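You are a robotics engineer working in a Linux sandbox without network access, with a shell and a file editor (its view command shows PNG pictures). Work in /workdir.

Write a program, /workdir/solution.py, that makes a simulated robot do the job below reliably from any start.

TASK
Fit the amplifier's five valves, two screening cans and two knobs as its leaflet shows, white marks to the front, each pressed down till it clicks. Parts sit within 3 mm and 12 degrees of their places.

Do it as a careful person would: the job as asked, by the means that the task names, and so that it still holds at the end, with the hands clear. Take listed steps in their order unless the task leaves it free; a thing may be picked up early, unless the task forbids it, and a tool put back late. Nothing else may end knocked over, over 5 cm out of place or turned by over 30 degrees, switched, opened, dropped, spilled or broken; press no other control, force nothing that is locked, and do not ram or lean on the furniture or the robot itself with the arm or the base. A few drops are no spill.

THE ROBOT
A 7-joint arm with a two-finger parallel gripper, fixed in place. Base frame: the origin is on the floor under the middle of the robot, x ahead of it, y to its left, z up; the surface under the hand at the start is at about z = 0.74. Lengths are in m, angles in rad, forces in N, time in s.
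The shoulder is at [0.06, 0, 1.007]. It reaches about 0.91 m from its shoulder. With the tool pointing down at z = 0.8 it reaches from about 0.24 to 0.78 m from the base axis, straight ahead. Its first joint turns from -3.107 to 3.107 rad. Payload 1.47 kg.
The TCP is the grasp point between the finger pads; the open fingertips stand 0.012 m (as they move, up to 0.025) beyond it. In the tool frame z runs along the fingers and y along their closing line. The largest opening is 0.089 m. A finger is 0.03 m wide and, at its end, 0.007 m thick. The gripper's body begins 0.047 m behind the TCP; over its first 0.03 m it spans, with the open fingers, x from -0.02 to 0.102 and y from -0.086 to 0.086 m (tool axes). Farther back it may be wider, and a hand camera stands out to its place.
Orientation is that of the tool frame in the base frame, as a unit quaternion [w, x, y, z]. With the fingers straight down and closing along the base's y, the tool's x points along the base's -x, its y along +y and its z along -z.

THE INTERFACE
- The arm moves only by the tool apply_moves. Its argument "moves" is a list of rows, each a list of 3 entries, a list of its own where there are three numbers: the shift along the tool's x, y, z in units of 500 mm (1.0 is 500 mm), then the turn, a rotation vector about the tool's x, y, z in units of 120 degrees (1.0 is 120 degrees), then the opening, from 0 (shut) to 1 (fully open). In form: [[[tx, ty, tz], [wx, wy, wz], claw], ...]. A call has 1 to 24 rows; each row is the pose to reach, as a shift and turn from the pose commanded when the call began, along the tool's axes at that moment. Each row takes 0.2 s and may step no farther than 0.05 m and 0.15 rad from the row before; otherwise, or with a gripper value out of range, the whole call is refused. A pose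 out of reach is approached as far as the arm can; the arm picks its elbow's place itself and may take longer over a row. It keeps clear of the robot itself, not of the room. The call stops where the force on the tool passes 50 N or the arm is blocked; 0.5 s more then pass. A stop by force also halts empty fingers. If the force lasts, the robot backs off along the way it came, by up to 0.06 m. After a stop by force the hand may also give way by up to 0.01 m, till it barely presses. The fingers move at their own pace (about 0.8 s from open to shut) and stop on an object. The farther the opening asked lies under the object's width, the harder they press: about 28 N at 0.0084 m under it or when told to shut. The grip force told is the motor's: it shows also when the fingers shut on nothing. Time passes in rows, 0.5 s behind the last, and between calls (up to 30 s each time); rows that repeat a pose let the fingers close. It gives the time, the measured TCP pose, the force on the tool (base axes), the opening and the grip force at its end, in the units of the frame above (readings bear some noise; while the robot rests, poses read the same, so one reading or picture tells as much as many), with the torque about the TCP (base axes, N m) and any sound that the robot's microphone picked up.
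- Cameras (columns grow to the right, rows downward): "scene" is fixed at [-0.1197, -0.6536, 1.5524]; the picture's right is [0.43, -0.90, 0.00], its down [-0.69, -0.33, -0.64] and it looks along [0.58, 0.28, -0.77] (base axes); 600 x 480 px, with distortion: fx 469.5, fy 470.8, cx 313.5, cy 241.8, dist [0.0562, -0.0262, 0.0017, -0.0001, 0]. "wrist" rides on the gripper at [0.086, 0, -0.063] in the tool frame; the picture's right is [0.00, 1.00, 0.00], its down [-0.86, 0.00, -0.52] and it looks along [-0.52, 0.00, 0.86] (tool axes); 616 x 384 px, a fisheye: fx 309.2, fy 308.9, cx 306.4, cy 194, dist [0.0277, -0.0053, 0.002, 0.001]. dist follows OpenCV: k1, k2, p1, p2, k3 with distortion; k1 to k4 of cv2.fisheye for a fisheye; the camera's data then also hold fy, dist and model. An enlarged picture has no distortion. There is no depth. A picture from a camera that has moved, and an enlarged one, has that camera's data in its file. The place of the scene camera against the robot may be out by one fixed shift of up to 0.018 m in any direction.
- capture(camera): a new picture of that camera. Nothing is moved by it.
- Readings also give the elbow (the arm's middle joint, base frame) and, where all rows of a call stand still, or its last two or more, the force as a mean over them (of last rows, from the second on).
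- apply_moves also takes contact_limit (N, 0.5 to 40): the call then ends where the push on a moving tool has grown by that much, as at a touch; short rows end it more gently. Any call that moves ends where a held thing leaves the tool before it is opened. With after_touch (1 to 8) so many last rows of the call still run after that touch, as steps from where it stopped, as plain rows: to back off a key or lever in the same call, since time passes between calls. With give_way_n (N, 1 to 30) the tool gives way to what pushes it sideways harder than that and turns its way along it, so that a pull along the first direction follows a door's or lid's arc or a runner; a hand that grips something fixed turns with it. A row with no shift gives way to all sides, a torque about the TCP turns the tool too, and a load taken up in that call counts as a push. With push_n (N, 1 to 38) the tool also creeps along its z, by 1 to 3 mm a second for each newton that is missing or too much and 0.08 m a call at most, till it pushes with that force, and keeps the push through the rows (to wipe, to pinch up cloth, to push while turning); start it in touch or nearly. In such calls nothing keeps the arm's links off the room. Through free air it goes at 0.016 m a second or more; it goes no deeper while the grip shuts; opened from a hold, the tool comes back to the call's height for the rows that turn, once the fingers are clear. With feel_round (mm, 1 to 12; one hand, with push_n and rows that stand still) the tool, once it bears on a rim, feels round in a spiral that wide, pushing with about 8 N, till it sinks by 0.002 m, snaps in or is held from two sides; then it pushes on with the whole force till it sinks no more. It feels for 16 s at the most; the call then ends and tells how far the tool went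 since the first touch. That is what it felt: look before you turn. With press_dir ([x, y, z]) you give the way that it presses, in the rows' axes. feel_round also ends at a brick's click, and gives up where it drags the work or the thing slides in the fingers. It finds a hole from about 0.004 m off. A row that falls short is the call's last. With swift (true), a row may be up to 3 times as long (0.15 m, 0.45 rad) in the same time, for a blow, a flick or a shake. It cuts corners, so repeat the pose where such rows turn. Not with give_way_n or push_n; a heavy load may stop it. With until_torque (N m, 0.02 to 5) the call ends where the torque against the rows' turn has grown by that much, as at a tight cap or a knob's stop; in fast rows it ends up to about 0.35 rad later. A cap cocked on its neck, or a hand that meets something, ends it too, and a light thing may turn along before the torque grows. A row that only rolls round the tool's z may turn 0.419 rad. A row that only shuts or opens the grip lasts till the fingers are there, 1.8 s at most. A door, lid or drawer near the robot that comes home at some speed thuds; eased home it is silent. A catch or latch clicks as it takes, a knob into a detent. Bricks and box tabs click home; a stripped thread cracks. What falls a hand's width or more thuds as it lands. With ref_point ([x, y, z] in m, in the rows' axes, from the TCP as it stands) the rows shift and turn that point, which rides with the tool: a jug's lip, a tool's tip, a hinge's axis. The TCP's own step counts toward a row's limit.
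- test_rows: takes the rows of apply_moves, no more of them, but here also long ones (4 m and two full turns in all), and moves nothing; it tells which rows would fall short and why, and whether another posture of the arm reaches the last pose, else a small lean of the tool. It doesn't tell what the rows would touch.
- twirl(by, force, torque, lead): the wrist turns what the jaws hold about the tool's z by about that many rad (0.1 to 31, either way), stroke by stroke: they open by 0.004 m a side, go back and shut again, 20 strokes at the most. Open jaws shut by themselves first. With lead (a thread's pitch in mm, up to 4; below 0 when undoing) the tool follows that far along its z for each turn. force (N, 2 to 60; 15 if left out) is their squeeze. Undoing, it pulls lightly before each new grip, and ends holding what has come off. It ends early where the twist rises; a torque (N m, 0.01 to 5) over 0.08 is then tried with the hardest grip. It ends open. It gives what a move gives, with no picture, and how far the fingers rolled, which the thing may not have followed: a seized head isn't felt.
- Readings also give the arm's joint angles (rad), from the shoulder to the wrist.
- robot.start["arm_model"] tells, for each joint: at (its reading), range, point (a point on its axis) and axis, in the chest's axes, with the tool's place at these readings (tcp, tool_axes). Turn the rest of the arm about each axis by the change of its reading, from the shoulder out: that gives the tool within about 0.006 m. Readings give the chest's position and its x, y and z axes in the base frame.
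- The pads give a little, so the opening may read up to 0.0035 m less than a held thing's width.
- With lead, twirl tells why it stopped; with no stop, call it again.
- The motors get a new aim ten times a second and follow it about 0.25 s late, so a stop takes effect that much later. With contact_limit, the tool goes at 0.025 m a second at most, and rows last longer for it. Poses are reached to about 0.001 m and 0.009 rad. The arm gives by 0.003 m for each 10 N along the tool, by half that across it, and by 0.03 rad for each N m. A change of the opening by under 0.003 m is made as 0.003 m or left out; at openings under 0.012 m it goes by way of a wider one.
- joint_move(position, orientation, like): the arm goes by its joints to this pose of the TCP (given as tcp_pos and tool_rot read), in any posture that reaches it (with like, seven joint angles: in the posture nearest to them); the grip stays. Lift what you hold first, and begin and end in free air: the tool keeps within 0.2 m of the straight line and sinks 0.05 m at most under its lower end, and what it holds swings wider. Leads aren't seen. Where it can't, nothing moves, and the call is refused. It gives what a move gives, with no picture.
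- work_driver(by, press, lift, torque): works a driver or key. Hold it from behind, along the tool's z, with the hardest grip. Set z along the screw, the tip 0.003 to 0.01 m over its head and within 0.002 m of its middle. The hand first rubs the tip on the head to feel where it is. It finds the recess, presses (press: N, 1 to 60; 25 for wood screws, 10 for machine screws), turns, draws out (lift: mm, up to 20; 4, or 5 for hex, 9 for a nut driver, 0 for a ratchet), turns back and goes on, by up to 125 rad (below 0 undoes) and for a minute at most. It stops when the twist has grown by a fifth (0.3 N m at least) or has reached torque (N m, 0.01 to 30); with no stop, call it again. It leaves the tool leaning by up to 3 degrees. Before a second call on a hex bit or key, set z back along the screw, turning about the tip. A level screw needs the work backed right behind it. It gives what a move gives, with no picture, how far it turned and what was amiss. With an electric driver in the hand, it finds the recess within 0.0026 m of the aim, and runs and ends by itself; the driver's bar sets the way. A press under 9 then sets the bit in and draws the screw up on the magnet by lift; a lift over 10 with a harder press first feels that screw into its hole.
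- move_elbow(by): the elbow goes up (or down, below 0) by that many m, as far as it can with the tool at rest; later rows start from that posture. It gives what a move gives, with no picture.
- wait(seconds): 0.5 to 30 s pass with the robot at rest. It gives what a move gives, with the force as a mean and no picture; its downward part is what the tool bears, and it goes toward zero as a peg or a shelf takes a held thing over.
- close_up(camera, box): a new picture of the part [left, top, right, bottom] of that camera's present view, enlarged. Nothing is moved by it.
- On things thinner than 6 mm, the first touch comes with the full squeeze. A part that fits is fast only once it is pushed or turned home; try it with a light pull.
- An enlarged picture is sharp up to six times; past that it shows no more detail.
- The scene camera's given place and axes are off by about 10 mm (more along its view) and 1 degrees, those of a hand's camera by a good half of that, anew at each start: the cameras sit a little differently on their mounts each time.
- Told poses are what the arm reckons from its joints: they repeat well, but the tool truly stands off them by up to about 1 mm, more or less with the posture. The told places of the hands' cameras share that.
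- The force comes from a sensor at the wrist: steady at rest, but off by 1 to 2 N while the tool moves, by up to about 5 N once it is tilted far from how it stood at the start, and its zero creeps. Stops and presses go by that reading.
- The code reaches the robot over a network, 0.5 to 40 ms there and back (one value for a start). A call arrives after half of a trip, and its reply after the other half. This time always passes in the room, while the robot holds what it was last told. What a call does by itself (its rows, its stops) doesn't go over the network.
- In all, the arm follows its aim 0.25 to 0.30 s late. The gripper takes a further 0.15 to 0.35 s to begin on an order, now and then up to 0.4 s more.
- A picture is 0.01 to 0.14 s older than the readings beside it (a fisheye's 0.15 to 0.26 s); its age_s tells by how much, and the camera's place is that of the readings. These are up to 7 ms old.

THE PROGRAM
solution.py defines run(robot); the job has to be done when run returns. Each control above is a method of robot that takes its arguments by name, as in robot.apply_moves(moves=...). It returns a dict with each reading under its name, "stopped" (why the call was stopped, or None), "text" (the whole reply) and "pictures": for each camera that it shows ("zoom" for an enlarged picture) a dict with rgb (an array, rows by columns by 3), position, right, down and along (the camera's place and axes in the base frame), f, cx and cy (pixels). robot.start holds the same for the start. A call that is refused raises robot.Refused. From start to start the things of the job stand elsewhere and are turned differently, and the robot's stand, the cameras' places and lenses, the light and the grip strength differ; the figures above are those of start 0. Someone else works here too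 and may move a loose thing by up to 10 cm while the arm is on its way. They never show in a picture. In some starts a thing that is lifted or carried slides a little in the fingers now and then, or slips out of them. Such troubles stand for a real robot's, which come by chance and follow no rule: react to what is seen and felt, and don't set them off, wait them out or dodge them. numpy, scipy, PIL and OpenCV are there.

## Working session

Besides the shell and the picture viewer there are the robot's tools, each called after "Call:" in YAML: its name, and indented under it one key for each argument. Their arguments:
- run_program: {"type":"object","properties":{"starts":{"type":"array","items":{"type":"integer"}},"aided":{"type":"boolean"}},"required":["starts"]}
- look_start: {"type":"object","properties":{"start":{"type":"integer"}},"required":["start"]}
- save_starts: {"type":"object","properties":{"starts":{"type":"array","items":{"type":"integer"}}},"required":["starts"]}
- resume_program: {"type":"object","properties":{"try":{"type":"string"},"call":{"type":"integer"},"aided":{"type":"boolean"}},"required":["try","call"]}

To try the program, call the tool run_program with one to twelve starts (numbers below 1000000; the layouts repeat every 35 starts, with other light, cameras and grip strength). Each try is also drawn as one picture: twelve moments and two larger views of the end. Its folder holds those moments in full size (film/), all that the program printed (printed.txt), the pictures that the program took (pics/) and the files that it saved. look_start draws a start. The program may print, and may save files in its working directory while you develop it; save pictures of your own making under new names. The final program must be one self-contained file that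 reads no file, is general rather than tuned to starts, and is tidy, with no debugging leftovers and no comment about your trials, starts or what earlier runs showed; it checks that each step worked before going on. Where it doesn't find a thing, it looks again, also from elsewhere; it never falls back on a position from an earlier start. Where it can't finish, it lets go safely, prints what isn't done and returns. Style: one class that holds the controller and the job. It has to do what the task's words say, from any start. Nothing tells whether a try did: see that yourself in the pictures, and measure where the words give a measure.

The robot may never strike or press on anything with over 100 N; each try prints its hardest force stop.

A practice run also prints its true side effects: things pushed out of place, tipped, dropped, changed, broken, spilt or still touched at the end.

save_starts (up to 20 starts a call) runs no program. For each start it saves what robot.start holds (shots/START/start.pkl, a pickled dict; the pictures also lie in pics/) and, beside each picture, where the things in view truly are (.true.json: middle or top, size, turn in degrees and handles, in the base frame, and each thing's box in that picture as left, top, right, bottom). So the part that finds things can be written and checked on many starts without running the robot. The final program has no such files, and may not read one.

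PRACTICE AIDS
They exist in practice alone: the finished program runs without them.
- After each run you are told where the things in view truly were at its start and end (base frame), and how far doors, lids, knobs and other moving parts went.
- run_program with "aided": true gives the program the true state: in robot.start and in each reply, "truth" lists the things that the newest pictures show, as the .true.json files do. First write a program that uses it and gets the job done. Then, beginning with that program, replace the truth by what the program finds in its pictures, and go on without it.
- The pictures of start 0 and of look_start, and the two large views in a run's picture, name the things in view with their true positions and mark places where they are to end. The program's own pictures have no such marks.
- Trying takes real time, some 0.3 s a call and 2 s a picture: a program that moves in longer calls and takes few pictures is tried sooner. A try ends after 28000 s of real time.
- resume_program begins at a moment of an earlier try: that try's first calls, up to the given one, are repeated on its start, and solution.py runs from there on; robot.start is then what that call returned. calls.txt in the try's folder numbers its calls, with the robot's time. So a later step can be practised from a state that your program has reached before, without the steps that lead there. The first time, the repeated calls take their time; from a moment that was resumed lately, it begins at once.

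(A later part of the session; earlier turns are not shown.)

```bash
cd /workdir && ls dev && wc -l dev/p*.py dev/hook.py && cat dev/build.sh && cat dev/p1_geom.py
```

```text
base.py
build.sh
cal.py
drop_tail.py
dropbuild.sh
grip_view.py
hook.py
hook_drop.py
hook_probe.py
layout.py
lg.py
mont.py
near.py
p1_geom.py
p2_vis.py
p3_ctrl.py
p4_job.py
probe.py
sheet.py
side.py
survey.py
t1.py
t10.py
t11.py
t12.py
t13.py
t14.py
t15.py
t2.py
t3.py
t4.py
t5.py
t6.py
t7.py
t8.py
t9.py
util.py
  163 dev/p1_geom.py
  325 dev/p2_vis.py
  332 dev/p3_ctrl.py
  551 dev/p4_job.py
    4 dev/probe.py
   50 dev/hook.py
 1425 total
cd /workdir/dev; cat p1_geom.py p2_vis.py p3_ctrl.py p4_job.py ${1:-hook.py} > ../solution.py; python -m py_compile ../solution.py
"""Fits the valves, screening cans and knobs of the valve amplifier, in the leaflet's order.

The hand camera is calibrated on the pin holes of the sockets.  Parts are found and measured by
fitting the outlines of bodies of revolution to enlarged pictures.  Every part is measured again
in the fingers, in one picture with its seat, and is then pressed down till it clicks.

Frames are 4 x 4 matrices in the base frame.  A part's frame has its origin in the middle of its
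underside, z along its axis and x toward its white mark.  The chassis frame has its origin at the
height of the socket tops, x toward the front and z up.
"""
import re
from functools import cache
from itertools import product
from types import SimpleNamespace as Record

import cv2
import numpy as np
from scipy.optimize import least_squares
from scipy.spatial.transform import Rotation

MM = 0.001
DEG = np.pi / 180
UP = np.array([0.0, 0.0, 1.0])

# The amplifier, in the chassis frame.
TABLE, PLATE, RACK_TOP = -62 * MM, -16 * MM, -40 * MM
SOCKETS = MM * np.array([[-56, 0, 0], [12, -40, 0], [12, 40, 0], [12, -120, 0], [12, 120, 0]])
SHAFTS = MM * np.array([[68, -80, -12], [68, 80, -12]])
CHASSIS_BOX = MM * np.array([[-97, -172, -99], [97, 172, -15]])
TRANSFORMER_BOX = MM * np.array([[-95, 68, -70], [-30, 150, 42]])  # and its mirror image
RACK_BOX = MM * np.array([[-40, -34, -30], [40, 34, 0]])  # the piece of a rack round one hole, from its mouth
TICK = MM * np.array([22, 0, -4])  # the red tick on the plate, from its shaft
PIN_RING = 8.75 * MM * np.array([[np.cos(a), np.sin(a), 0] for a in np.arange(22.5, 360, 45) * DEG])

# The hand, in the tool frame.
MAX_OPENING = 0.089
CAMERA_PLACE = np.array([0.086, 0.0, -0.063])
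CAMERA_AXES = np.array([[0, 1, 0], [-0.855, 0, -0.518], [-0.518, 0, 0.855]]).T

# Taking and fitting.
OPEN_MARGIN, APPROACH = 22 * MM, 50 * MM
GUARD = 12  # the push, in N, that ends a move near the work
KNOB_FALL = 14 * MM  # how far over the table a knob that is being righted may be let go of
LEANS = (0, 8, 16, 24, 32, -8, -16, -24)


def unit(v):
    return v / np.maximum(np.linalg.norm(v, axis=-1, keepdims=True), 1e-9)


def frame(origin=(0, 0, 0), turn=(0, 0, 0)):
    """A frame from its origin and a rotation vector or matrix."""
    pose = np.eye(4)
    pose[:3, :3] = turn if np.ndim(turn) == 2 else Rotation.from_rotvec(turn).as_matrix()
    pose[:3, 3] = origin
    return pose


def spun(angle):
    return frame(turn=(0, 0, angle))


def shifted(pose, shift):
    return frame(shift) @ pose


def carry(pose, points):
    """Points given in a frame, expressed in that frame's parent."""
    return np.asarray(points) @ pose[:3, :3].T + pose[:3, 3]


def inverse(pose):
    return frame(-pose[:3, :3].T @ pose[:3, 3], pose[:3, :3].T)


def rotation_vector(pose):
    return Rotation.from_matrix(pose[:3, :3]).as_rotvec()


def wrap(angle):
    return (angle + np.pi) % (2 * np.pi) - np.pi


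def heading(v):
    return np.arctan2(v[1], v[0])


def level(angle):
    """The level unit vector (or vectors) of a heading."""
    return np.stack([np.cos(angle), np.sin(angle), np.zeros_like(angle)], -1)


def hand_frame(spin, lean):
    """The tool pointing down -z, its camera toward the heading `spin` and lowered by `lean`."""
    return spun(spin) @ frame(turn=(0, lean, 0)) @ frame(turn=(np.pi, 0, 0))


# ---------------------------------------------------------------- pictures

def project(view, points):
    local = (points - view.pose[:3, 3]) @ view.pose[:3, :3]
    return view.centre + view.f * local[..., :2] / np.maximum(local[..., 2:], 1e-3)


def sample(image, pixels):
    """The image's values at the pixels (..., 2); zero outside it."""
    flat = np.ascontiguousarray(pixels, np.float32).reshape(-1, 2)
    padded = np.pad(flat, ((0, -len(flat) % 1024), (0, 0))).reshape(-1, 1024, 2)
    values = cv2.remap(image, padded, None, cv2.INTER_LINEAR)
    return values.reshape(-1, *image.shape[2:])[:len(flat)].reshape(*pixels.shape[:-1], *image.shape[2:])


def grid(half, step):
    ticks = step * np.arange(-round(half / step), round(half / step) + 1)
    x, y = np.meshgrid(ticks, ticks)
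    return np.stack([x, y, np.zeros_like(x)], -1)


def socket_pattern(view, table_z):
    """The best match of the five sockets in a picture: (score, chassis frame)."""
    step = 2 * MM
    plane = grid(0.8, step) + [0.5, 0, table_z - TABLE]
    blue = sample(view.rgb[..., 2].copy(), project(view, plane))
    radius = np.linalg.norm(grid(24 * MM, step), axis=-1)
    disc = np.select([radius < 5 * MM, radius < 17 * MM], [0.1, 1.0], 0.4).astype(np.float32)
    match = cv2.matchTemplate(np.log(blue + 10), cv2.GaussianBlur(disc, (0, 0), 0.8), cv2.TM_CCOEFF_NORMED)
    match = np.pad(np.nan_to_num(match), len(disc) // 2) * (blue > 0)
    widened = cv2.dilate(match, np.ones((5, 5)))
    rows, cols = np.nonzero((match == widened) & (match > 0.3))
    best = (0.0, None)
    for yaw in np.arange(0, 360, 1.5) * DEG:
        offsets = carry(spun(yaw), SOCKETS - SOCKETS[0])[:, :2] / step
        scores = sample(widened, np.stack([cols, rows], -1)[:, None] + offsets).mean(1) if len(rows) else [0]
        k = np.argmax(scores)
        if scores[k] > best[0]:
            best = (scores[k], frame(plane[rows[k], cols[k]], (0, 0, yaw)) @ frame(-SOCKETS[0]))
    return best


def pin_holes(view, socket, reach):
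    """The pixels of a socket's eight pin holes, sought within `reach` of its frame, or None."""
    step = 0.2 * MM
    face = grid(12 * MM, step)
    pattern = np.where(np.linalg.norm(face, axis=-1) < 4 * MM, 0.3, 1.0).astype(np.float32)
    for pin in PIN_RING:
        pattern[np.linalg.norm(face - pin, axis=-1) < 1.1 * MM] = 0
    gray = view.rgb.mean(2)
    patch = sample(gray, project(view, carry(socket, grid(12 * MM + reach, step))))
    match = cv2.matchTemplate(patch, cv2.GaussianBlur(pattern, (0, 0), 1.5), cv2.TM_CCOEFF_NORMED)
    _, score, _, corner = cv2.minMaxLoc(match)
    if score < 0.6:
        return None
    pins = PIN_RING + np.r_[(np.array(corner) - len(match) // 2) * step, 0]
    window = grid(2 * MM, step).reshape(-1, 3)
    radius = np.linalg.norm(window, axis=1)
    for _ in range(4):
        values = sample(gray, project(view, carry(socket, pins[:, None] + window)))
        white = np.median(values[:, (radius > 1.6 * MM) & (radius < 2 * MM)], axis=1, keepdims=True)
        darkness = np.clip(0.88 - values / (white + 1), 0, None) * (radius < 1.8 * MM)
        if darkness.max(1).min() < 0.08:
            return None
        pins = pins + darkness @ window / darkness.sum(1, keepdims=True)
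    return project(view, carry(socket, pins))
```

```bash
cd /workdir && cat dev/p2_vis.py
```

```text
# ---------------------------------------------------------------- parts and their outlines

def shape(radius, height, rims, walls):
    """A body of revolution, given in mm.

    rims: (z, radius, whether it shows from the side, the end that it lies on: 1 top, -1 underside, 0 neither)
    walls: (z, radius, z, radius) of the cones and cylinders that make its silhouette
    """
    return Record(radius=radius * MM, height=height * MM,
                  rims=np.array(rims) * [MM, MM, 1, 1], walls=np.array(walls) * MM)


def part_kind(name, body, tint, probes, grip, width, spigot, entry, hover, marks, tilts):
    """A kind of part, given in mm.

    tint, probes: the bounds of its colour (see `tints`), and points of it that show that colour
    grip, width: the height over its underside at which the TCP takes it, and how wide it is there
    spigot: how far its spigot stands out below
    entry, hover: the heights over its seat at which it meets the seat's mouth and at which it is measured
    marks: the strokes of its white mark, each as radius and z of one end and of the other, and its width
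    tilts: the tilts, in degrees, at which it may be let go of on the table, the handiest first
    """
    return Record(**vars(body), name=name, tint=np.array(tint), probes=MM * np.array(probes), grip=grip * MM,
                  width=width * MM, spigot=spigot * MM, entry=entry * MM, hover=hover * MM,
                  marks=[MM * np.array(stroke) for stroke in marks], tilts=tilts)


def valve_kind(name, radius, height, rims, wall, tint, grip, width):
    body = shape(radius, height, [(0.25, 15.75, 1, -1), (17.25, 16, 1, 0), *rims], [(1, 15.9, 16, 15.9), wall])
    return part_kind(name, body, tint, [(0, 0, z) for z in (24, 30, 36, 42)], grip, width,
                     spigot=14, entry=14, hover=40, marks=[(16, 3, 16, 13, 3.6)], tilts=(0, 90))


DARK, REDDISH, BRIGHT_METAL = ((-9, -9, -9), (-0.3, 0.5, 9)), ((-9, 0.45, -9), (9, 9, 9)), ((-0.4, -9, -9), (9, 9, -0.2))
CROSS = np.array([(1, 0, 0), (0, 1, 0), (-1, 0, 0), (0, -1, 0)])
BROWN = valve_kind("brown valve", 21, 86, [(25.6, 12, 1, 0), (64.75, 12, 1, 0), (80.5, 13, 1, 1), (86, 7.5, 1, 1)],
                   (26, 15, 48, 20.7), DARK, grip=64, width=41)
BLACK = valve_kind("black valve", 16, 82, [(25.25, 12, 1, 0), (60.25, 12, 1, 0), (71.75, 14.5, 1, 0), (78.75, 11.5, 1, 1)],
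                   (24, 15, 70, 15), DARK, grip=70, width=30)
RED = valve_kind("red valve", 16, 58, [(56.25, 10, 1, 1)], (24, 13.5, 50, 13.5), REDDISH, grip=50, width=27)
CAN = part_kind("screening can",
                shape(20.5, 80, [(0, 20.5, 1, -1), (80, 20.5, 1, 1), (80, 8.75, 0, 1), (0, 18.5, 0, -1)],
                      [(2, 20.5, 78, 20.5)]),
                BRIGHT_METAL, [*(14.5 * CROSS + 80 * UP), *(z * UP for z in (25, 35, 45, 55))],
                grip=68, width=41, spigot=0, entry=16, hover=84, marks=[], tilts=(0, 90, 180))
KNOB = part_kind("knob", shape(16, 19, [(0, 15.75, 1, -1), (4.25, 16, 1, 0), (19, 10.75, 1, 1)], [(5, 12, 17, 12)]),
                 DARK, 6 * CROSS + 12 * UP,
                 grip=30, width=24, spigot=0, entry=11.5, hover=28,
                 marks=[(15, 19.2, 4, 19.2, 2.2), (18, 6, 18, 16, 2.2)], tilts=(0, 25, 45, 102, 180))
KINDS = [BROWN, BLACK, RED, CAN, KNOB]
SEATED_RED = shape(18.25, 74, [(0, 18.2, 1, 0), (14.4, 18.2, 1, 0), (16.25, 15.75, 1, 0), (33.25, 16, 1, 0)],
                   [(1, 18.25, 14, 18.25), (17, 15.9, 32, 15.9), (40, 13.5, 66, 13.5)])
RACK_HOLE = shape(11, 0, [(0, 11, 0, 1)], [])


def seats():
    """The seats in the leaflet's order, each with the landmark that it is measured by."""
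    rows = [*zip([BROWN, BLACK, BLACK, RED, RED], SOCKETS, ["pins"] * 5),
            *((CAN, socket + PLATE * UP, SEATED_RED) for socket in SOCKETS[3:]),
            *((KNOB, shaft, "tick") for shaft in SHAFTS)]
    return [Record(kind=kind, place=place, landmark=landmark, part=None) for kind, place, landmark in rows]


def is_upright(pose):
    return pose[2, 2] > 0.9


def will_roll(part):
    """Whether a part is a toppled knob, which has to find its own rest when it is set down."""
    return part.kind is KNOB and not is_upright(part.pose)


def lowest_point(kind, pose):
    """The height of the lowest point of a part, leaving out its spigot."""
    z, radius = np.vstack([kind.rims[:, :2], kind.walls.reshape(-1, 2)]).T
    return pose[2, 3] + (z * pose[2, 2] - radius * np.hypot(*pose[:2, 2])).min()


def resting(kind, tilt, turn=0.0):
    """A part's frame when it rests on the origin, tilted (in degrees) with its top toward the heading `turn`."""
    pose = spun(turn) @ frame(turn=(0, tilt * DEG, 0)) @ frame(-kind.height / 2 * UP)
    return shifted(pose, -lowest_point(kind, pose) * UP)


def stances(kind, tilt):
    """The frames of a part resting at a tilt, turned every way."""
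    count = 1 if tilt in (0, 180) else 8 if tilt < 45 else 36
    return [resting(kind, tilt, turn) for turn in np.arange(count) * 2 * np.pi / count]


def middle_of(part):
    return carry(part.pose, part.kind.height / 2 * UP)


def outline(kind, origins, axes, eye, count):
    """Edge points, their tangents and whether they show, for N poses: (N, M, 3), (N, M, 3), (N, M)."""
    sight = eye - origins
    eye_z = (sight * axes).sum(1, keepdims=True)
    toward = sight - eye_z * axes
    eye_r = np.linalg.norm(toward, axis=1, keepdims=True) + 1e-9
    basis = np.stack([toward / eye_r, np.cross(axes, toward / eye_r), axes], 1)
    points, tangents, shows = [], [], []
    angles = (np.arange(count) + 0.5) * 2 * np.pi / count + 0 * eye_z
    for z, radius, from_side, end in kind.rims:
        points.append(radius * level(angles) + z * UP)
        tangents.append(level(angles + np.pi / 2))
        shows.append((from_side * np.cos(angles) * eye_r > radius) | (end * (eye_z - z) > 0.12 * eye_r))
    for (z0, r0, z1, r1), side in product(kind.walls, (-1, 1)):
        grazing = (r0 + (r1 - r0) * (eye_z - z0) / (z1 - z0)) / eye_r
        outward = level(side * np.arccos(np.clip(grazing, -1, 1)))
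        shares = np.linspace(0, 1, max(2, int(count * (z1 - z0) / 0.12)))[:, None]
        run = (r1 - r0) * outward + (z1 - z0) * UP
        points.append(r0 * outward + z0 * UP + shares * run)
        tangents.append(unit(run) + 0 * shares)
        shows.append((abs(grazing) < 0.9) & (shares.T >= 0))
    return (origins[:, None] + np.concatenate(points, 1) @ basis, np.concatenate(tangents, 1) @ basis,
            np.concatenate(shows, 1))


def outline_pixels(kind, origins, axes, view, count):
    """The outline in a picture: pixels, unit normals and whether each can be seen there."""
    points, tangents, shows = outline(kind, origins, axes, view.pose[:3, 3], count)
    pixels = project(view, points)
    along = unit(project(view, points + 0.2 * MM * tangents) - pixels)
    return pixels, along[..., ::-1] * [-1, 1], shows & (sample(open_field(view), pixels) > 0.99)


def open_field(view):
    """1 where the picture shows the room, 0 where it shows the fingers."""
    if not hasattr(view, "free"):
        view.free = np.ones(view.rgb.shape[:2], np.float32)
        for low, high in [*finger_boxes(view.width), ([-0.03, -0.06, -0.06], [0.024, 0.06, -0.047])]:
            corners = np.array(list(product(*zip(np.array(low) - 1.2 * MM, np.array(high) + 1.2 * MM))))
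            pixels = np.clip(project(view, carry(view.tool, corners)), -2e4, 2e4)
            cv2.fillConvexPoly(view.free, cv2.convexHull(pixels.astype(np.int32)), 0)
    return view.free


def masked(view, points):
    """The view without the part of it that a body with these corner points hides."""
    free = open_field(view).copy()
    hull = cv2.convexHull(np.clip(project(view, points), -2e4, 2e4).astype(np.int32))
    cv2.fillConvexPoly(free, hull, 0)
    cv2.polylines(free, [hull], True, 0, 12)
    return Record(**{**vars(view), "free": free})


def tones(view):
    """The picture on a scale on which equal steps are about equally sure."""
    return np.log(view.rgb + 0.3 * np.median(view.rgb.mean(2)) + 4)


def edge_field(view, blur):
    """Per pixel the direction of the edge through it, as a doubled angle weighted from 0 to 1."""
    fields = vars(view).setdefault("fields", {})
    blur = max(round(2 * blur) / 2, 1.0)
    if blur not in fields:
        smooth = cv2.GaussianBlur(tones(view), (0, 0), blur)
        gx, gy = np.gradient(smooth * np.float32(2.5 * blur), axis=(1, 0))
        xx, yy, xy = (gx * gx).mean(2), (gy * gy).mean(2), (gx * gy).mean(2)
        fields[blur] = np.dstack([xx - yy, 2 * xy]) / (xx + yy + 0.05 ** 2)[..., None]
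    return fields[blur]


def edge_scores(kind, origins, axes, view, slack, count=20):
    """For N poses the sum of their outline's agreement with the picture's edges, and its number of points."""
    blur = slack * view.f / np.linalg.norm(origins.mean(0) - view.pose[:3, 3])
    pixels, normals, shows = outline_pixels(kind, origins, axes, view, count)
    doubled = np.stack([normals[..., 0] ** 2 - normals[..., 1] ** 2, 2 * normals[..., 0] * normals[..., 1]], -1)
    return ((sample(edge_field(view, blur), pixels) * doubled).sum(-1) * shows).sum(1), shows.sum(1)


def agreement(kind, pose, views):
    """How well the edges in the views run along a part's outline: 1 at best, 0 by chance."""
    total, count = np.sum([edge_scores(kind, pose[None, :3, 3], pose[None, :3, 2], view, 0.5 * MM, 72)
                           for view in views], (0, 2))
    return total / max(count, 1)


def nearest_edges(view, pixels, normals, reach):
    """The offset along each normal of the likeliest edge within `reach` pixels, and its weight."""
    steps = np.arange(-np.ceil(reach) - 2, np.ceil(reach) + 2.1, 0.5)
    lines = pixels[:, None] + steps[:, None] * normals[:, None]
    along = normals[:, None, ::-1] * [-1, 1]
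    if not hasattr(view, "smooth"):
        view.smooth = cv2.GaussianBlur(np.sqrt(view.rgb + 8), (0, 0), 0.9)
    profile = np.mean([sample(view.smooth, lines + k * along) for k in (-3, -1.5, 0, 1.5, 3)], axis=0)
    slope = np.linalg.norm(profile[:, 2:] - profile[:, :-2], axis=2) / profile.mean((1, 2))[:, None]
    middle = slope[:, 1:-1]
    peaks = (middle >= slope[:, :-2]) & (middle > slope[:, 2:])
    merit = peaks * np.sqrt(middle) * np.exp(-0.5 * (steps[2:-2] / reach) ** 2)
    rows, k = np.arange(len(pixels)), merit.argmax(1)
    before, peak, after = (slope[rows, k + i] for i in range(3))
    offsets = steps[k + 2] + 0.25 * np.clip((after - before) / (2 * peak - before - after + 1e-9), -1, 1)
    return offsets, peaks[rows, k] * peak ** 2 / (peak ** 2 + 0.02 ** 2)


def fit_outline(kind, pose, views, freedoms, reaches=(2.5, 1.2, 0.6, 0.4), least=30):
    """Fits a part's frame to the edges in the views: (frame, share of its outline that lies on edges).

    freedoms: rows of (shift, turn about the part's middle) in the base frame, each as large as is expected.
    least: the share is reckoned of at least so many points a view.
    """
    middle = carry(pose, [0, 0, kind.height / 2])

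    def placed(x):
        twist = x @ freedoms
        return frame(middle + twist[:3], twist[3:]) @ frame(-middle) @ pose

    def pixels_at(x, view):
        moved = placed(x)
        return [a[0] for a in outline_pixels(kind, moved[None, :3, 3], moved[None, :3, 2], view, 72)]

    x, share = np.zeros(len(freedoms)), 0.0
    for reach in reaches:
        gaps, slopes, weights = [], [], []
        for view in views:
            scale = view.f * MM / np.linalg.norm(middle - view.pose[:3, 3])
            pixels, normals, shows = pixels_at(x, view)
            if shows.any():
                offsets, sure = nearest_edges(view, pixels[shows], normals[shows], max(reach * scale, 1.5))
                moved = [(pixels_at(x + 0.01 * e, view)[0] - pixels) / 0.01 for e in np.eye(len(x))]
                gaps.append(offsets / max(scale, 2))
                slopes.append((np.array(moved) * normals).sum(2).T[shows] / max(scale, 2))
                weights.append(sure)
        if not gaps:
            break
        gaps, slopes, weights = np.concatenate(gaps), np.concatenate(slopes), np.concatenate(weights)
        change = np.zeros(len(x))
        for spread in reach * np.array([1, 0.7, 0.5, 0.35, 0.35]):
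            trust = weights / (1 + ((gaps - slopes @ change) / spread) ** 2) / (3 * spread) ** 2
            change = np.linalg.solve(slopes.T * trust @ slopes + np.eye(len(x)), slopes.T * trust @ gaps - x)
        x = x + change
        share = np.sum(weights * (abs(gaps - slopes @ change) < 0.4)) / max(len(gaps), least * len(views))
    return placed(x), share


def fit_resting(kind, pose, views, doubt, free=False):
    """Fits the frame of a part at rest, which may be out by `doubt`; its height and tilt only if they are `free`."""
    freedoms = np.diag([doubt, doubt, *((doubt, 0.15, 0.15) if free else (0.5 * MM, 0.004, 0.004)), 0.1])
    reaches = [reach for reach in (6, 4, 4, 2.5, 1.2, 0.6, 0.4) if reach * MM <= doubt]
    return fit_outline(kind, pose, views, freedoms[:5] if is_upright(pose) else freedoms, reaches, 80)


def fit_unknown(kind, pose, views, doubt, fallen):
    """Also settles which end of a lying part is its top, and how a fallen one is propped up: (frame, score)."""
    middle = frame(kind.height / 2 * UP)
    guesses = [pose] if is_upright(pose) else [pose, pose @ middle @ frame(turn=(np.pi, 0, 0)) @ inverse(middle)]
    fits = []
    for guess, free in product(guesses, {False, fallen}):
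        fitted, share = fit_resting(kind, guess, views, 6 * MM if free else doubt, free)
        fits.append((fitted, (share + agreement(kind, fitted, views)) / 2 - 0.03 * free))
    return max(fits, key=lambda fit: fit[1])


def tints(view):
    """Per pixel the logarithms of brightness, red over green and red over blue, less their medians."""
    if not hasattr(view, "tints"):
        logs = np.log(cv2.GaussianBlur(view.rgb, (0, 0), 1.5) + 8)
        values = np.dstack([logs.mean(2), logs[..., 0] - logs[..., 1], logs[..., 0] - logs[..., 2]])
        view.tints = values - np.median(values[open_field(view) > 0], axis=0)
    return view.tints


def has_tint(kind, stance, spots, views):
    """Whether the views that see each spot show the colour of a part resting there."""
    passed, seen = 0, 0
    for view in views:
        pixels = project(view, spots[..., None, :] + carry(stance, kind.probes))
        free, values = (sample(open_field(view), pixels) > 0.99).all(-1), sample(tints(view), pixels)
        passed, seen = passed + free * ((values > kind.tint[0]) & (values < kind.tint[1])).all(-1).sum(-1), seen + free
    return (seen > 0) & (passed >= 2 * seen)


def likely_frames(kind, poses, spots, allowed, views, count):
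    """The frames, among the poses set at their allowed spots of a grid, whose outlines agree best with the views."""
    slack = 0.45 * np.linalg.norm(np.diff(spots, axis=1), axis=-1).min()
    scores = np.zeros((len(poses), *spots.shape[:2]))
    for stance, score, mask in zip(poses, scores, allowed):
        origins = spots[mask] + stance[:3, 3]
        if len(origins):
            sums, counts = np.sum([edge_scores(kind, origins, stance[:3, 2] + 0 * origins, view, slack)
                                   for view in views], 0)
            score[mask] = sums / (counts + 15)
    best, which = scores.max(0), scores.argmax(0)
    peaks = np.argwhere((best == cv2.dilate(best, np.ones((7, 7)))) & (best > 0))
    peaks = peaks[np.argsort(-best[tuple(peaks.T)])[:count]]
    return [shifted(poses[which[row, col]], spots[row, col]) for row, col in peaks]


def find_mark(kind, pose, views):
    """The turn about the part's z at which its white mark is seen, or None."""
    angles = np.arange(-180, 180) * DEG
    outward, across = level(angles), level(angles + np.pi / 2)
    total, weight = 0, 0
    for (r0, z0, r1, z1, wide), view in product(kind.marks, views):
        line = np.array([r * outward + z * UP for r, z in np.linspace([r0, z0], [r1, z1], 8)])
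        points = np.array([line + share * wide * across for share in (-1, -0.8, -0.15, 0.15, 0.8, 1)])
        pixels = project(view, carry(pose, points))
        pale = np.log(sample(view.rgb, pixels)[..., 1:].min(-1) + 10)
        contrast = pale[2:4].min(0) - np.maximum(pale[:2].min(0), pale[4:].min(0))
        sight = unit(carry(inverse(pose), view.pose[:3, 3]) - line.mean(0))
        facing = (unit((z1 - z0) * outward + (r0 - r1) * UP) * sight).sum(1)
        seen = np.clip(5 * facing - 0.7, 0, 1) * (sample(open_field(view), pixels) > 0.99).all((0, 1))
        total, weight = total + seen * np.quantile(contrast, 0.3, axis=0), weight + seen
    scores = total / np.maximum(weight, 1)
    if scores.max() < 0.25:
        return None
    near = np.clip(scores - 0.4 * scores.max(), 0, None) * (abs(wrap(angles - angles[scores.argmax()])) < 15 * DEG)
    return heading(near @ outward)


def find_tick(view, shaft):
    """The shift of the red tick from its place in front of a shaft's frame, or None."""
    patch = grid(8 * MM, 0.1 * MM)
    colours = sample(view.rgb, project(view, carry(shaft, patch + TICK))) + 5
    redness = np.log(colours[..., 0] / colours[..., 1])
    redness = np.clip(redness - np.median(redness) - 0.2, 0, 0.3)
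    match = cv2.filter2D(redness, -1, np.ones((21, 61)) / (21 * 61))
    if match.max() < 0.12:
        return None
    redness *= (abs(patch - patch.reshape(-1, 3)[match.argmax()]) < [4 * MM, 2 * MM, 1]).all(-1)
    return shaft[:3, :3] @ np.average(patch.reshape(-1, 3), axis=0, weights=redness.ravel())
```

```bash
cd /workdir && cat dev/p3_ctrl.py
```

```text
# ---------------------------------------------------------------- clearances

def fingertip(opening):
    """How far the fingertips stand beyond the TCP; the fingers swing on 55 mm links."""
    return -0.030 + np.sqrt(0.055 ** 2 - (opening / 2 - 0.009) ** 2)


def finger_boxes(opening):
    """The fingers and their links as (low corner, high corner) in the tool frame."""
    tip, inner = fingertip(opening), opening / 2
    stages = [(15, 7, 0, 18), (15, 13, 18, 33), (16, 25, 33, 56), (12, 42, 56, 105)]
    return [([-wide, min(side * inner, side * (inner + thick)), tip - far],
             [wide, max(side * inner, side * (inner + thick)), tip - near])
            for side in (-1, 1) for wide, thick, near, far in MM * np.array(stages)]


@cache
def hand_points(opening):
    """Points on the edges of the hand and its camera, in the tool frame."""
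    body = MM * np.array([[[-21, -52, -77], [21, 52, -47]], [[-38, -52, -150], [38, 52, -77]],
                          [[68, -17, -95], [104, 17, -48]], [[-62, -18, -135], [-30, 18, -77]],
                          [[-50, -50, -260], [50, 50, -150]]])
    points = []
    for low, high in [*finger_boxes(opening), *body]:
        ticks = [np.linspace(a, b, 2 + int((b - a) / 0.014)) for a, b in zip(low, high)]
        box = np.array(list(product(*ticks)))
        points.append(box[(np.isclose(box, low) | np.isclose(box, high)).sum(1) >= 2])
    return np.vstack(points)


def box_distance(points, low, high):
    excess = np.maximum(np.array(low) - points, points - np.array(high))
    return np.linalg.norm(np.maximum(excess, 0), axis=-1) + np.minimum(excess.max(-1), 0)


def post_distance(points, pose, radius, low, high):
    local = carry(inverse(pose), points)
    flat = np.stack([np.hypot(local[..., 0], local[..., 1]), local[..., 2]], -1)
    return box_distance(flat, (-radius, low), (radius, high))


class Setback(Exception):
    """A step did not work out; the job looks again and takes it up anew."""


class Impasse(Setback):
    """A setback that another attempt would not mend."""


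class AmplifierFitter:
    """The arm's controller and the job."""

    def __init__(self, robot):
        self.robot = robot
        self.clicked = False
        self.note(robot.start)
        self.free_force = self.force
        self.opening = MAX_OPENING
        self.table = 0.74
        self.camera_error = np.eye(4)
        self.chassis = None
        self.seats = seats()
        self.parts = []
        self.racks = []
        self.held = None
        model, chest = robot.start["arm_model"], np.array(robot.start["chest position"])
        self.arm = Record(rest=np.array(model["at"]), limits=np.array(model["range"]),
                          points=np.array(model["point"]) + chest, axes=unit(np.array(model["axis"])),
                          tool=frame(np.array(model["tcp"]) + chest, np.array(model["tool_axes"]).T))
        self.shoulder = self.arm.points[0]

    # ------------------------------------------------------------ the arm

    def note(self, reply):
        """Takes the readings of a reply."""
        self.reply = reply
        self.tool = frame(reply["tcp_pos"], Rotation.from_quat(np.roll(reply["tool_rot"], -1)).as_matrix())
        self.force = np.array(reply.get("mean force", reply["force"]), float)
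        self.width = reply["gripper_width"]
        self.joints = np.array(reply["joint angles"])
        self.listen(reply)

    def listen(self, reply):
        """Keeps track of whether the part at hand has snapped home, or has popped out again."""
        for sound in re.findall("snap|click|pop", str(reply.get("heard", ""))):
            self.clicked = sound != "pop"

    def forward(self, joints):
        """Tool frames and Jacobians for rows of joint angles."""
        chain = np.tile(np.eye(4), (len(joints), 1, 1))
        points, axes = [], []
        for point, axis, angles in zip(self.arm.points, self.arm.axes, (joints - self.arm.rest).T):
            points.append(chain[:, :3, :3] @ point + chain[:, :3, 3])
            axes.append(chain[:, :3, :3] @ axis)
            link = np.tile(np.eye(4), (len(joints), 1, 1))
            link[:, :3, :3] = Rotation.from_rotvec(angles[:, None] * axis).as_matrix()
            link[:, :3, 3] = point - link[:, :3, :3] @ point
            chain = chain @ link
        tools, points, axes = chain @ self.arm.tool, np.stack(points, 1), np.stack(axes, 1)
        jacobians = np.concatenate([np.cross(axes, tools[:, None, :3, 3] - points), 0.3 * axes], 2)
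        return tools, jacobians.transpose(0, 2, 1)

    def postures(self, poses):
        """Elbow-up joint angles for tool frames, and whether each lies well within the arm's range."""
        poses = np.array(poses).reshape(-1, 4, 4)
        joints = np.tile([0.0, 0.4, 0.0, 1.5, 0.0, 1.2, 0.0], (len(poses), 1))
        joints[:, 0] = heading((poses[:, :3, 3] - 0.2 * poses[:, :3, 2] - self.shoulder).T)
        joints[:, 6] = heading(np.einsum("nij,ni->jn", self.forward(joints)[0][:, :3, :3], poses[:, :3, 0]))
        for _ in range(25):
            tools, jacobians = self.forward(joints)
            turn = Rotation.from_matrix(poses[:, :3, :3] @ tools[:, :3, :3].transpose(0, 2, 1)).as_rotvec()
            error = np.hstack([poses[:, :3, 3] - tools[:, :3, 3], 0.3 * turn])
            jacobians[:, :, 2] = 0
            damped = jacobians @ jacobians.transpose(0, 2, 1) + 2e-4 * np.eye(6)
            change = jacobians.transpose(0, 2, 1) @ np.linalg.solve(damped, error[..., None])
            joints += np.clip(change[..., 0], -0.3, 0.3)
        joints[:, 6] = wrap(joints[:, 6])
        inside = ((joints > self.arm.limits[:, 0] + 0.14) & (joints < self.arm.limits[:, 1] - 0.14)).all(1)
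        bent = (joints[:, 3] > 0.42) & (joints[:, 3] < 2.7) & (abs(joints[:, 4]) < 1.6) & (joints[:, 5] > 0.2)
        return joints, (np.linalg.norm(error, axis=1) < 0.001) & inside & bent

    def send(self, shifts, turns=None, **options):
        """One call of rows, given as shifts and turns in the tool's axes."""
        turns = np.zeros_like(shifts) if turns is None else turns
        rows = [[(np.array(shift) / 0.5).tolist(), (np.array(turn) / (120 * DEG)).tolist(),
                 float(self.opening / MAX_OPENING)] for shift, turn in zip(shifts, turns)]
        self.note(self.robot.apply_moves(moves=rows, **options))
        return not self.reply["stopped"]

    def move(self, pose, step=0.04, **options):
        """Goes straight to a tool frame; False if the move was stopped."""
        for _ in range(8):
            change = inverse(self.tool) @ pose
            shift, turn = change[:3, 3], rotation_vector(change)
            count = int(max(np.linalg.norm(shift) / step, np.linalg.norm(turn) / 0.13)) + 1
            shares = np.minimum(np.arange(1, min(count + 1, 24) + 1) / count, 1)[:, None]
            if not self.send(shares * shift, shares * turn, **options):
                return False
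            if count <= 24:
                break
        return True

    def settle(self, pose, point):
        """Goes to a tool frame and corrects till a point of the tool frame is where it should be."""
        for _ in range(5):
            if not self.move(pose, contact_limit=GUARD):
                raise Setback("the hand met something on its way")
            if np.linalg.norm(carry(self.tool, point) - carry(pose, point)) < 0.3 * MM:
                return

    def feel(self, pose):
        """Goes straight toward a tool frame till a light touch; True if there was one."""
        self.free_force = self.force
        return not self.move(pose, step=4 * MM, contact_limit=4)

    def set_opening(self, opening):
        self.opening = float(np.clip(opening, 0, MAX_OPENING))
        self.send(np.zeros((3, 3)))

    def fixed_clearance(self, points):
        """The distance of points from the chassis, its transformers and the leaflet behind it."""
        if self.chassis is None:
            return np.full(points.shape[:-1], np.inf)
        local = carry(inverse(self.chassis), points)
        local[..., 1] = abs(local[..., 1])
        leaflet_face = (local[..., 0] + 0.135) * 0.92 + (local[..., 2] - TABLE) * 0.39
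        return np.minimum.reduce([box_distance(local, *CHASSIS_BOX), box_distance(local, *TRANSFORMER_BOX),
                                  np.maximum.reduce([leaflet_face, local[..., 2] - 0.21, local[..., 1] - 0.29])])

    def clearance(self, points, ignore=()):
        """The distance of points from all that is known to stand on the table."""
        gaps = [self.fixed_clearance(points)]
        if self.chassis is not None:
            gaps += [post_distance(points, self.chassis @ frame(socket), 18 * MM, PLATE, 0) for socket in SOCKETS]
        gaps += [box_distance(carry(inverse(rack), points), *RACK_BOX) for rack in self.racks]
        gaps += [post_distance(points, part.pose, part.kind.radius, 0, part.kind.height)
                 for part in self.parts if part is not self.held and not any(part is other for other in ignore)]
        return np.minimum.reduce(gaps)

    def held_points(self):
        """Points on the held part, in the tool frame."""
        kind, ring = self.held.kind, level(np.arange(0, 360, 15) * DEG)
        rings = [kind.radius * ring + z * UP for z in np.linspace(0, kind.height, 4)]
        return carry(self.held.in_hand, np.vstack([*rings, 4 * MM * ring - kind.spigot * UP]))

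    def moving_points(self):
        """Points on the hand and on what it holds, in the tool frame."""
        hand = hand_points(max(self.width, self.opening))
        return np.vstack([hand, self.held_points()]) if self.held else hand

    def raised(self, pose, height):
        """A tool frame over `pose` with the hand that high over the table, drawn in as far as the reach asks."""
        lowest = carry(pose, self.moving_points())[:, 2].min()
        rise = max(self.table + height - lowest, 0) * UP
        inward = -level(heading(pose[:3, 3] - self.shoulder))
        choices = [shifted(pose, rise + k * 0.015 * inward) for k in range(12)]
        joints, fine = self.postures(choices)
        k = np.argmax(fine)
        return choices[k], joints[k]

    def swing(self, pose, first, last, halvings=3):
        """Goes by the joints to a tool frame; a way that is refused is taken in halves."""
        try:
            orientation = np.roll(Rotation.from_matrix(pose[:3, :3]).as_quat(), 1)
            self.note(self.robot.joint_move(position=pose[:3, 3].tolist(), orientation=orientation.tolist(),
                                            like=last.tolist()))
        except self.robot.Refused as e:
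            self.debug('SWING refused', halvings, e, first, last, self.joints)
            if halvings:
                middle = (first + last) / 2
                self.swing(self.forward(middle[None])[0][0], first, middle, halvings - 1)
                self.swing(pose, middle, last, halvings - 1)
            else:
                self.move(pose)

    def travel(self, pose):
        """Goes up, across above everything on the table, and down to a tool frame."""
        points = self.moving_points()[::3]
        for height in (0.15, 0.19, 0.24, 0.3):
            (start, first), (end, last) = self.raised(self.tool, height), self.raised(pose, height)
            path = self.forward(np.linspace(first, last, 25))[0]
            if self.clearance(np.array([carry(tool, points) for tool in path])).min() > 0.025:
                break
        if np.linalg.norm(start[:3, 3] - self.tool[:3, 3]) > 0.005:
            self.move(start)
        self.check_hold()
        self.swing(end, first, last)
        self.check_hold()
        guard = {"contact_limit": GUARD} if carry(pose, points)[:, 2].min() < self.table + 0.12 else {}
        if not self.move(pose, **guard) or np.linalg.norm(self.tool[:3, 3] - pose[:3, 3]) > 0.01:
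            self.check_hold()
            raise Setback("the arm did not get where it was sent")

    def check_hold(self):
        if self.held and self.width < 0.5 * self.held.kind.width:
            raise Setback(f"the {self.held.kind.name} slipped out of the fingers")

    # ------------------------------------------------------------ looking

    def picture(self, camera, box):
        reply = self.robot.close_up(camera=camera, box=[int(round(edge)) for edge in box])
        self.listen(reply)
        shot = reply["pictures"]["zoom"]
        axes = Rotation.from_matrix(np.array([shot["right"], shot["down"], shot["along"]]).T).as_matrix()
        told = frame(shot["position"], axes)
        return Record(rgb=shot["rgb"].astype(np.float32), f=shot["f"], centre=np.array([shot["cx"], shot["cy"]]),
                      told=told, pose=told @ self.camera_error if camera == "wrist" else told,
                      tool=self.tool, width=self.width)

    def look(self, target, radius):
        """An enlarged picture from the hand of all within `radius` of a point."""
        lens = self.robot.start["pictures"]["wrist"]
        height, width = lens["rgb"].shape[:2]
        ray = carry(inverse(self.tool @ frame(CAMERA_PLACE, CAMERA_AXES) @ self.camera_error), target)
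        middle = [lens["cx"], lens["cy"]] + lens["f"] * np.arccos(unit(ray)[2]) * unit(ray[:2])
        middle = np.clip(middle, 20, [width - 20, height - 20])
        half = max(lens["f"] * np.arctan(radius / np.linalg.norm(ray)), 52)
        half = np.minimum(half, np.minimum(middle, [width, height] - middle))
        return self.picture("wrist", [*(middle - half), *(middle + half)])

    def viewpoints(self, target, distance, headings, leans=(10, 20, 0, 32), ignore=(), free_sight=True):
        """For each heading (from the target to the camera) a tool frame with a free view, where there is one."""
        ray = np.array([-np.sin(23 * DEG), 0, np.cos(23 * DEG)])
        poses = np.array([frame(target) @ hand_frame(spin, lean * DEG) @ frame(-CAMERA_PLACE - distance * ray)
                          for spin in headings for lean in leans])
        _, fine = self.postures(poses)
        points, found = self.moving_points(), []
        for group, reached in zip(poses.reshape(len(headings), -1, 4, 4), fine.reshape(len(headings), -1)):
            for pose in group[reached]:
                sight = np.linspace(target, carry(pose, CAMERA_PLACE), 30)[5:]
                hidden = free_sight and self.clearance(sight, ignore).min() < 0.008
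                if self.clearance(carry(pose, points)).min() > 0.02 and not hidden:
                    found.append(pose)
                    break
        return found

    # ------------------------------------------------------------ the chassis

    def find_chassis(self):
        """Finds the chassis roughly: with the scene camera, or else with the hand's from above."""
        height, width = self.robot.start["pictures"]["scene"]["rgb"].shape[:2]
        for azimuth in (None, 0.1, -0.7, 0.7, -1.4, 1.4):
            if azimuth is None:
                view = self.picture("scene", [0, 0, width, height])
            else:
                self.travel(frame(0.45 * level(azimuth) + (self.table + 0.33) * UP) @ hand_frame(azimuth + 2.8, 0))
                view = self.look(carry(self.tool, [-0.08, 0, 0.3]), 0.4)
            score, self.chassis = socket_pattern(view, self.table)
            if score > 0.55:
                return
        raise Setback("the amplifier was not found")

    def calibrate(self):
        """Fixes the chassis frame and the hand camera's error from several views of the sockets."""
        front, views, sightings = heading(self.chassis[:3, 0]), [], []
        for turn, lean in ((20, 12), (60, 0), (105, 5), (35, 28), (-25, 0), (-65, 12), (-100, 0)):
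            middle = carry(self.chassis, [-0.005, 0, 0])
            poses = self.viewpoints(middle, 0.25, front + (turn + np.array([0, 12, -12])) * DEG, (lean, lean + 12, lean + 24))
            if not poses:
                continue
            self.travel(poses[0])
            view = self.look(middle, 0.17 if views else 0.23)
            score, rough = socket_pattern(view, self.table)
            if score < 0.5:
                continue
            if not views:
                self.chassis = rough
            for socket in SOCKETS:
                pixels = pin_holes(view, rough @ frame(socket), 6 * MM)
                if pixels is not None:
                    sightings.append((len(views), socket + PIN_RING, pixels))
            views.append(view)
        if len({k for k, _, _ in sightings}) < 3:
            raise Setback("the sockets were not seen well enough")

        def unpack(x):
            return frame(x[:3], x[3:6]), self.chassis @ frame(x[6:9], (0, 0, x[9])), x[10:].reshape(-1, 6)

        def misfit(x):
            error, chassis, wobble = unpack(x)
            seen = [Record(pose=view.told @ frame(w[:3], w[3:]) @ error, f=view.f, centre=view.centre)
                    for view, w in zip(views, wobble)]
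            gaps = [(project(seen[k], carry(chassis, pins)) - pixels).ravel() / 0.2 for k, pins, pixels in sightings]
            return np.concatenate([*gaps, (wobble / np.repeat([0.4 * MM, 0.001], 3)).ravel(),
                                   x[:6] / np.repeat([8 * MM, DEG], 3)])

        fit = least_squares(misfit, np.zeros(10 + 6 * len(views)), x_scale=MM)
        fit = least_squares(misfit, fit.x, x_scale=MM, loss="soft_l1")
        self.camera_error, self.chassis, _ = unpack(fit.x)
        self.table = self.chassis[2, 3] + TABLE
```

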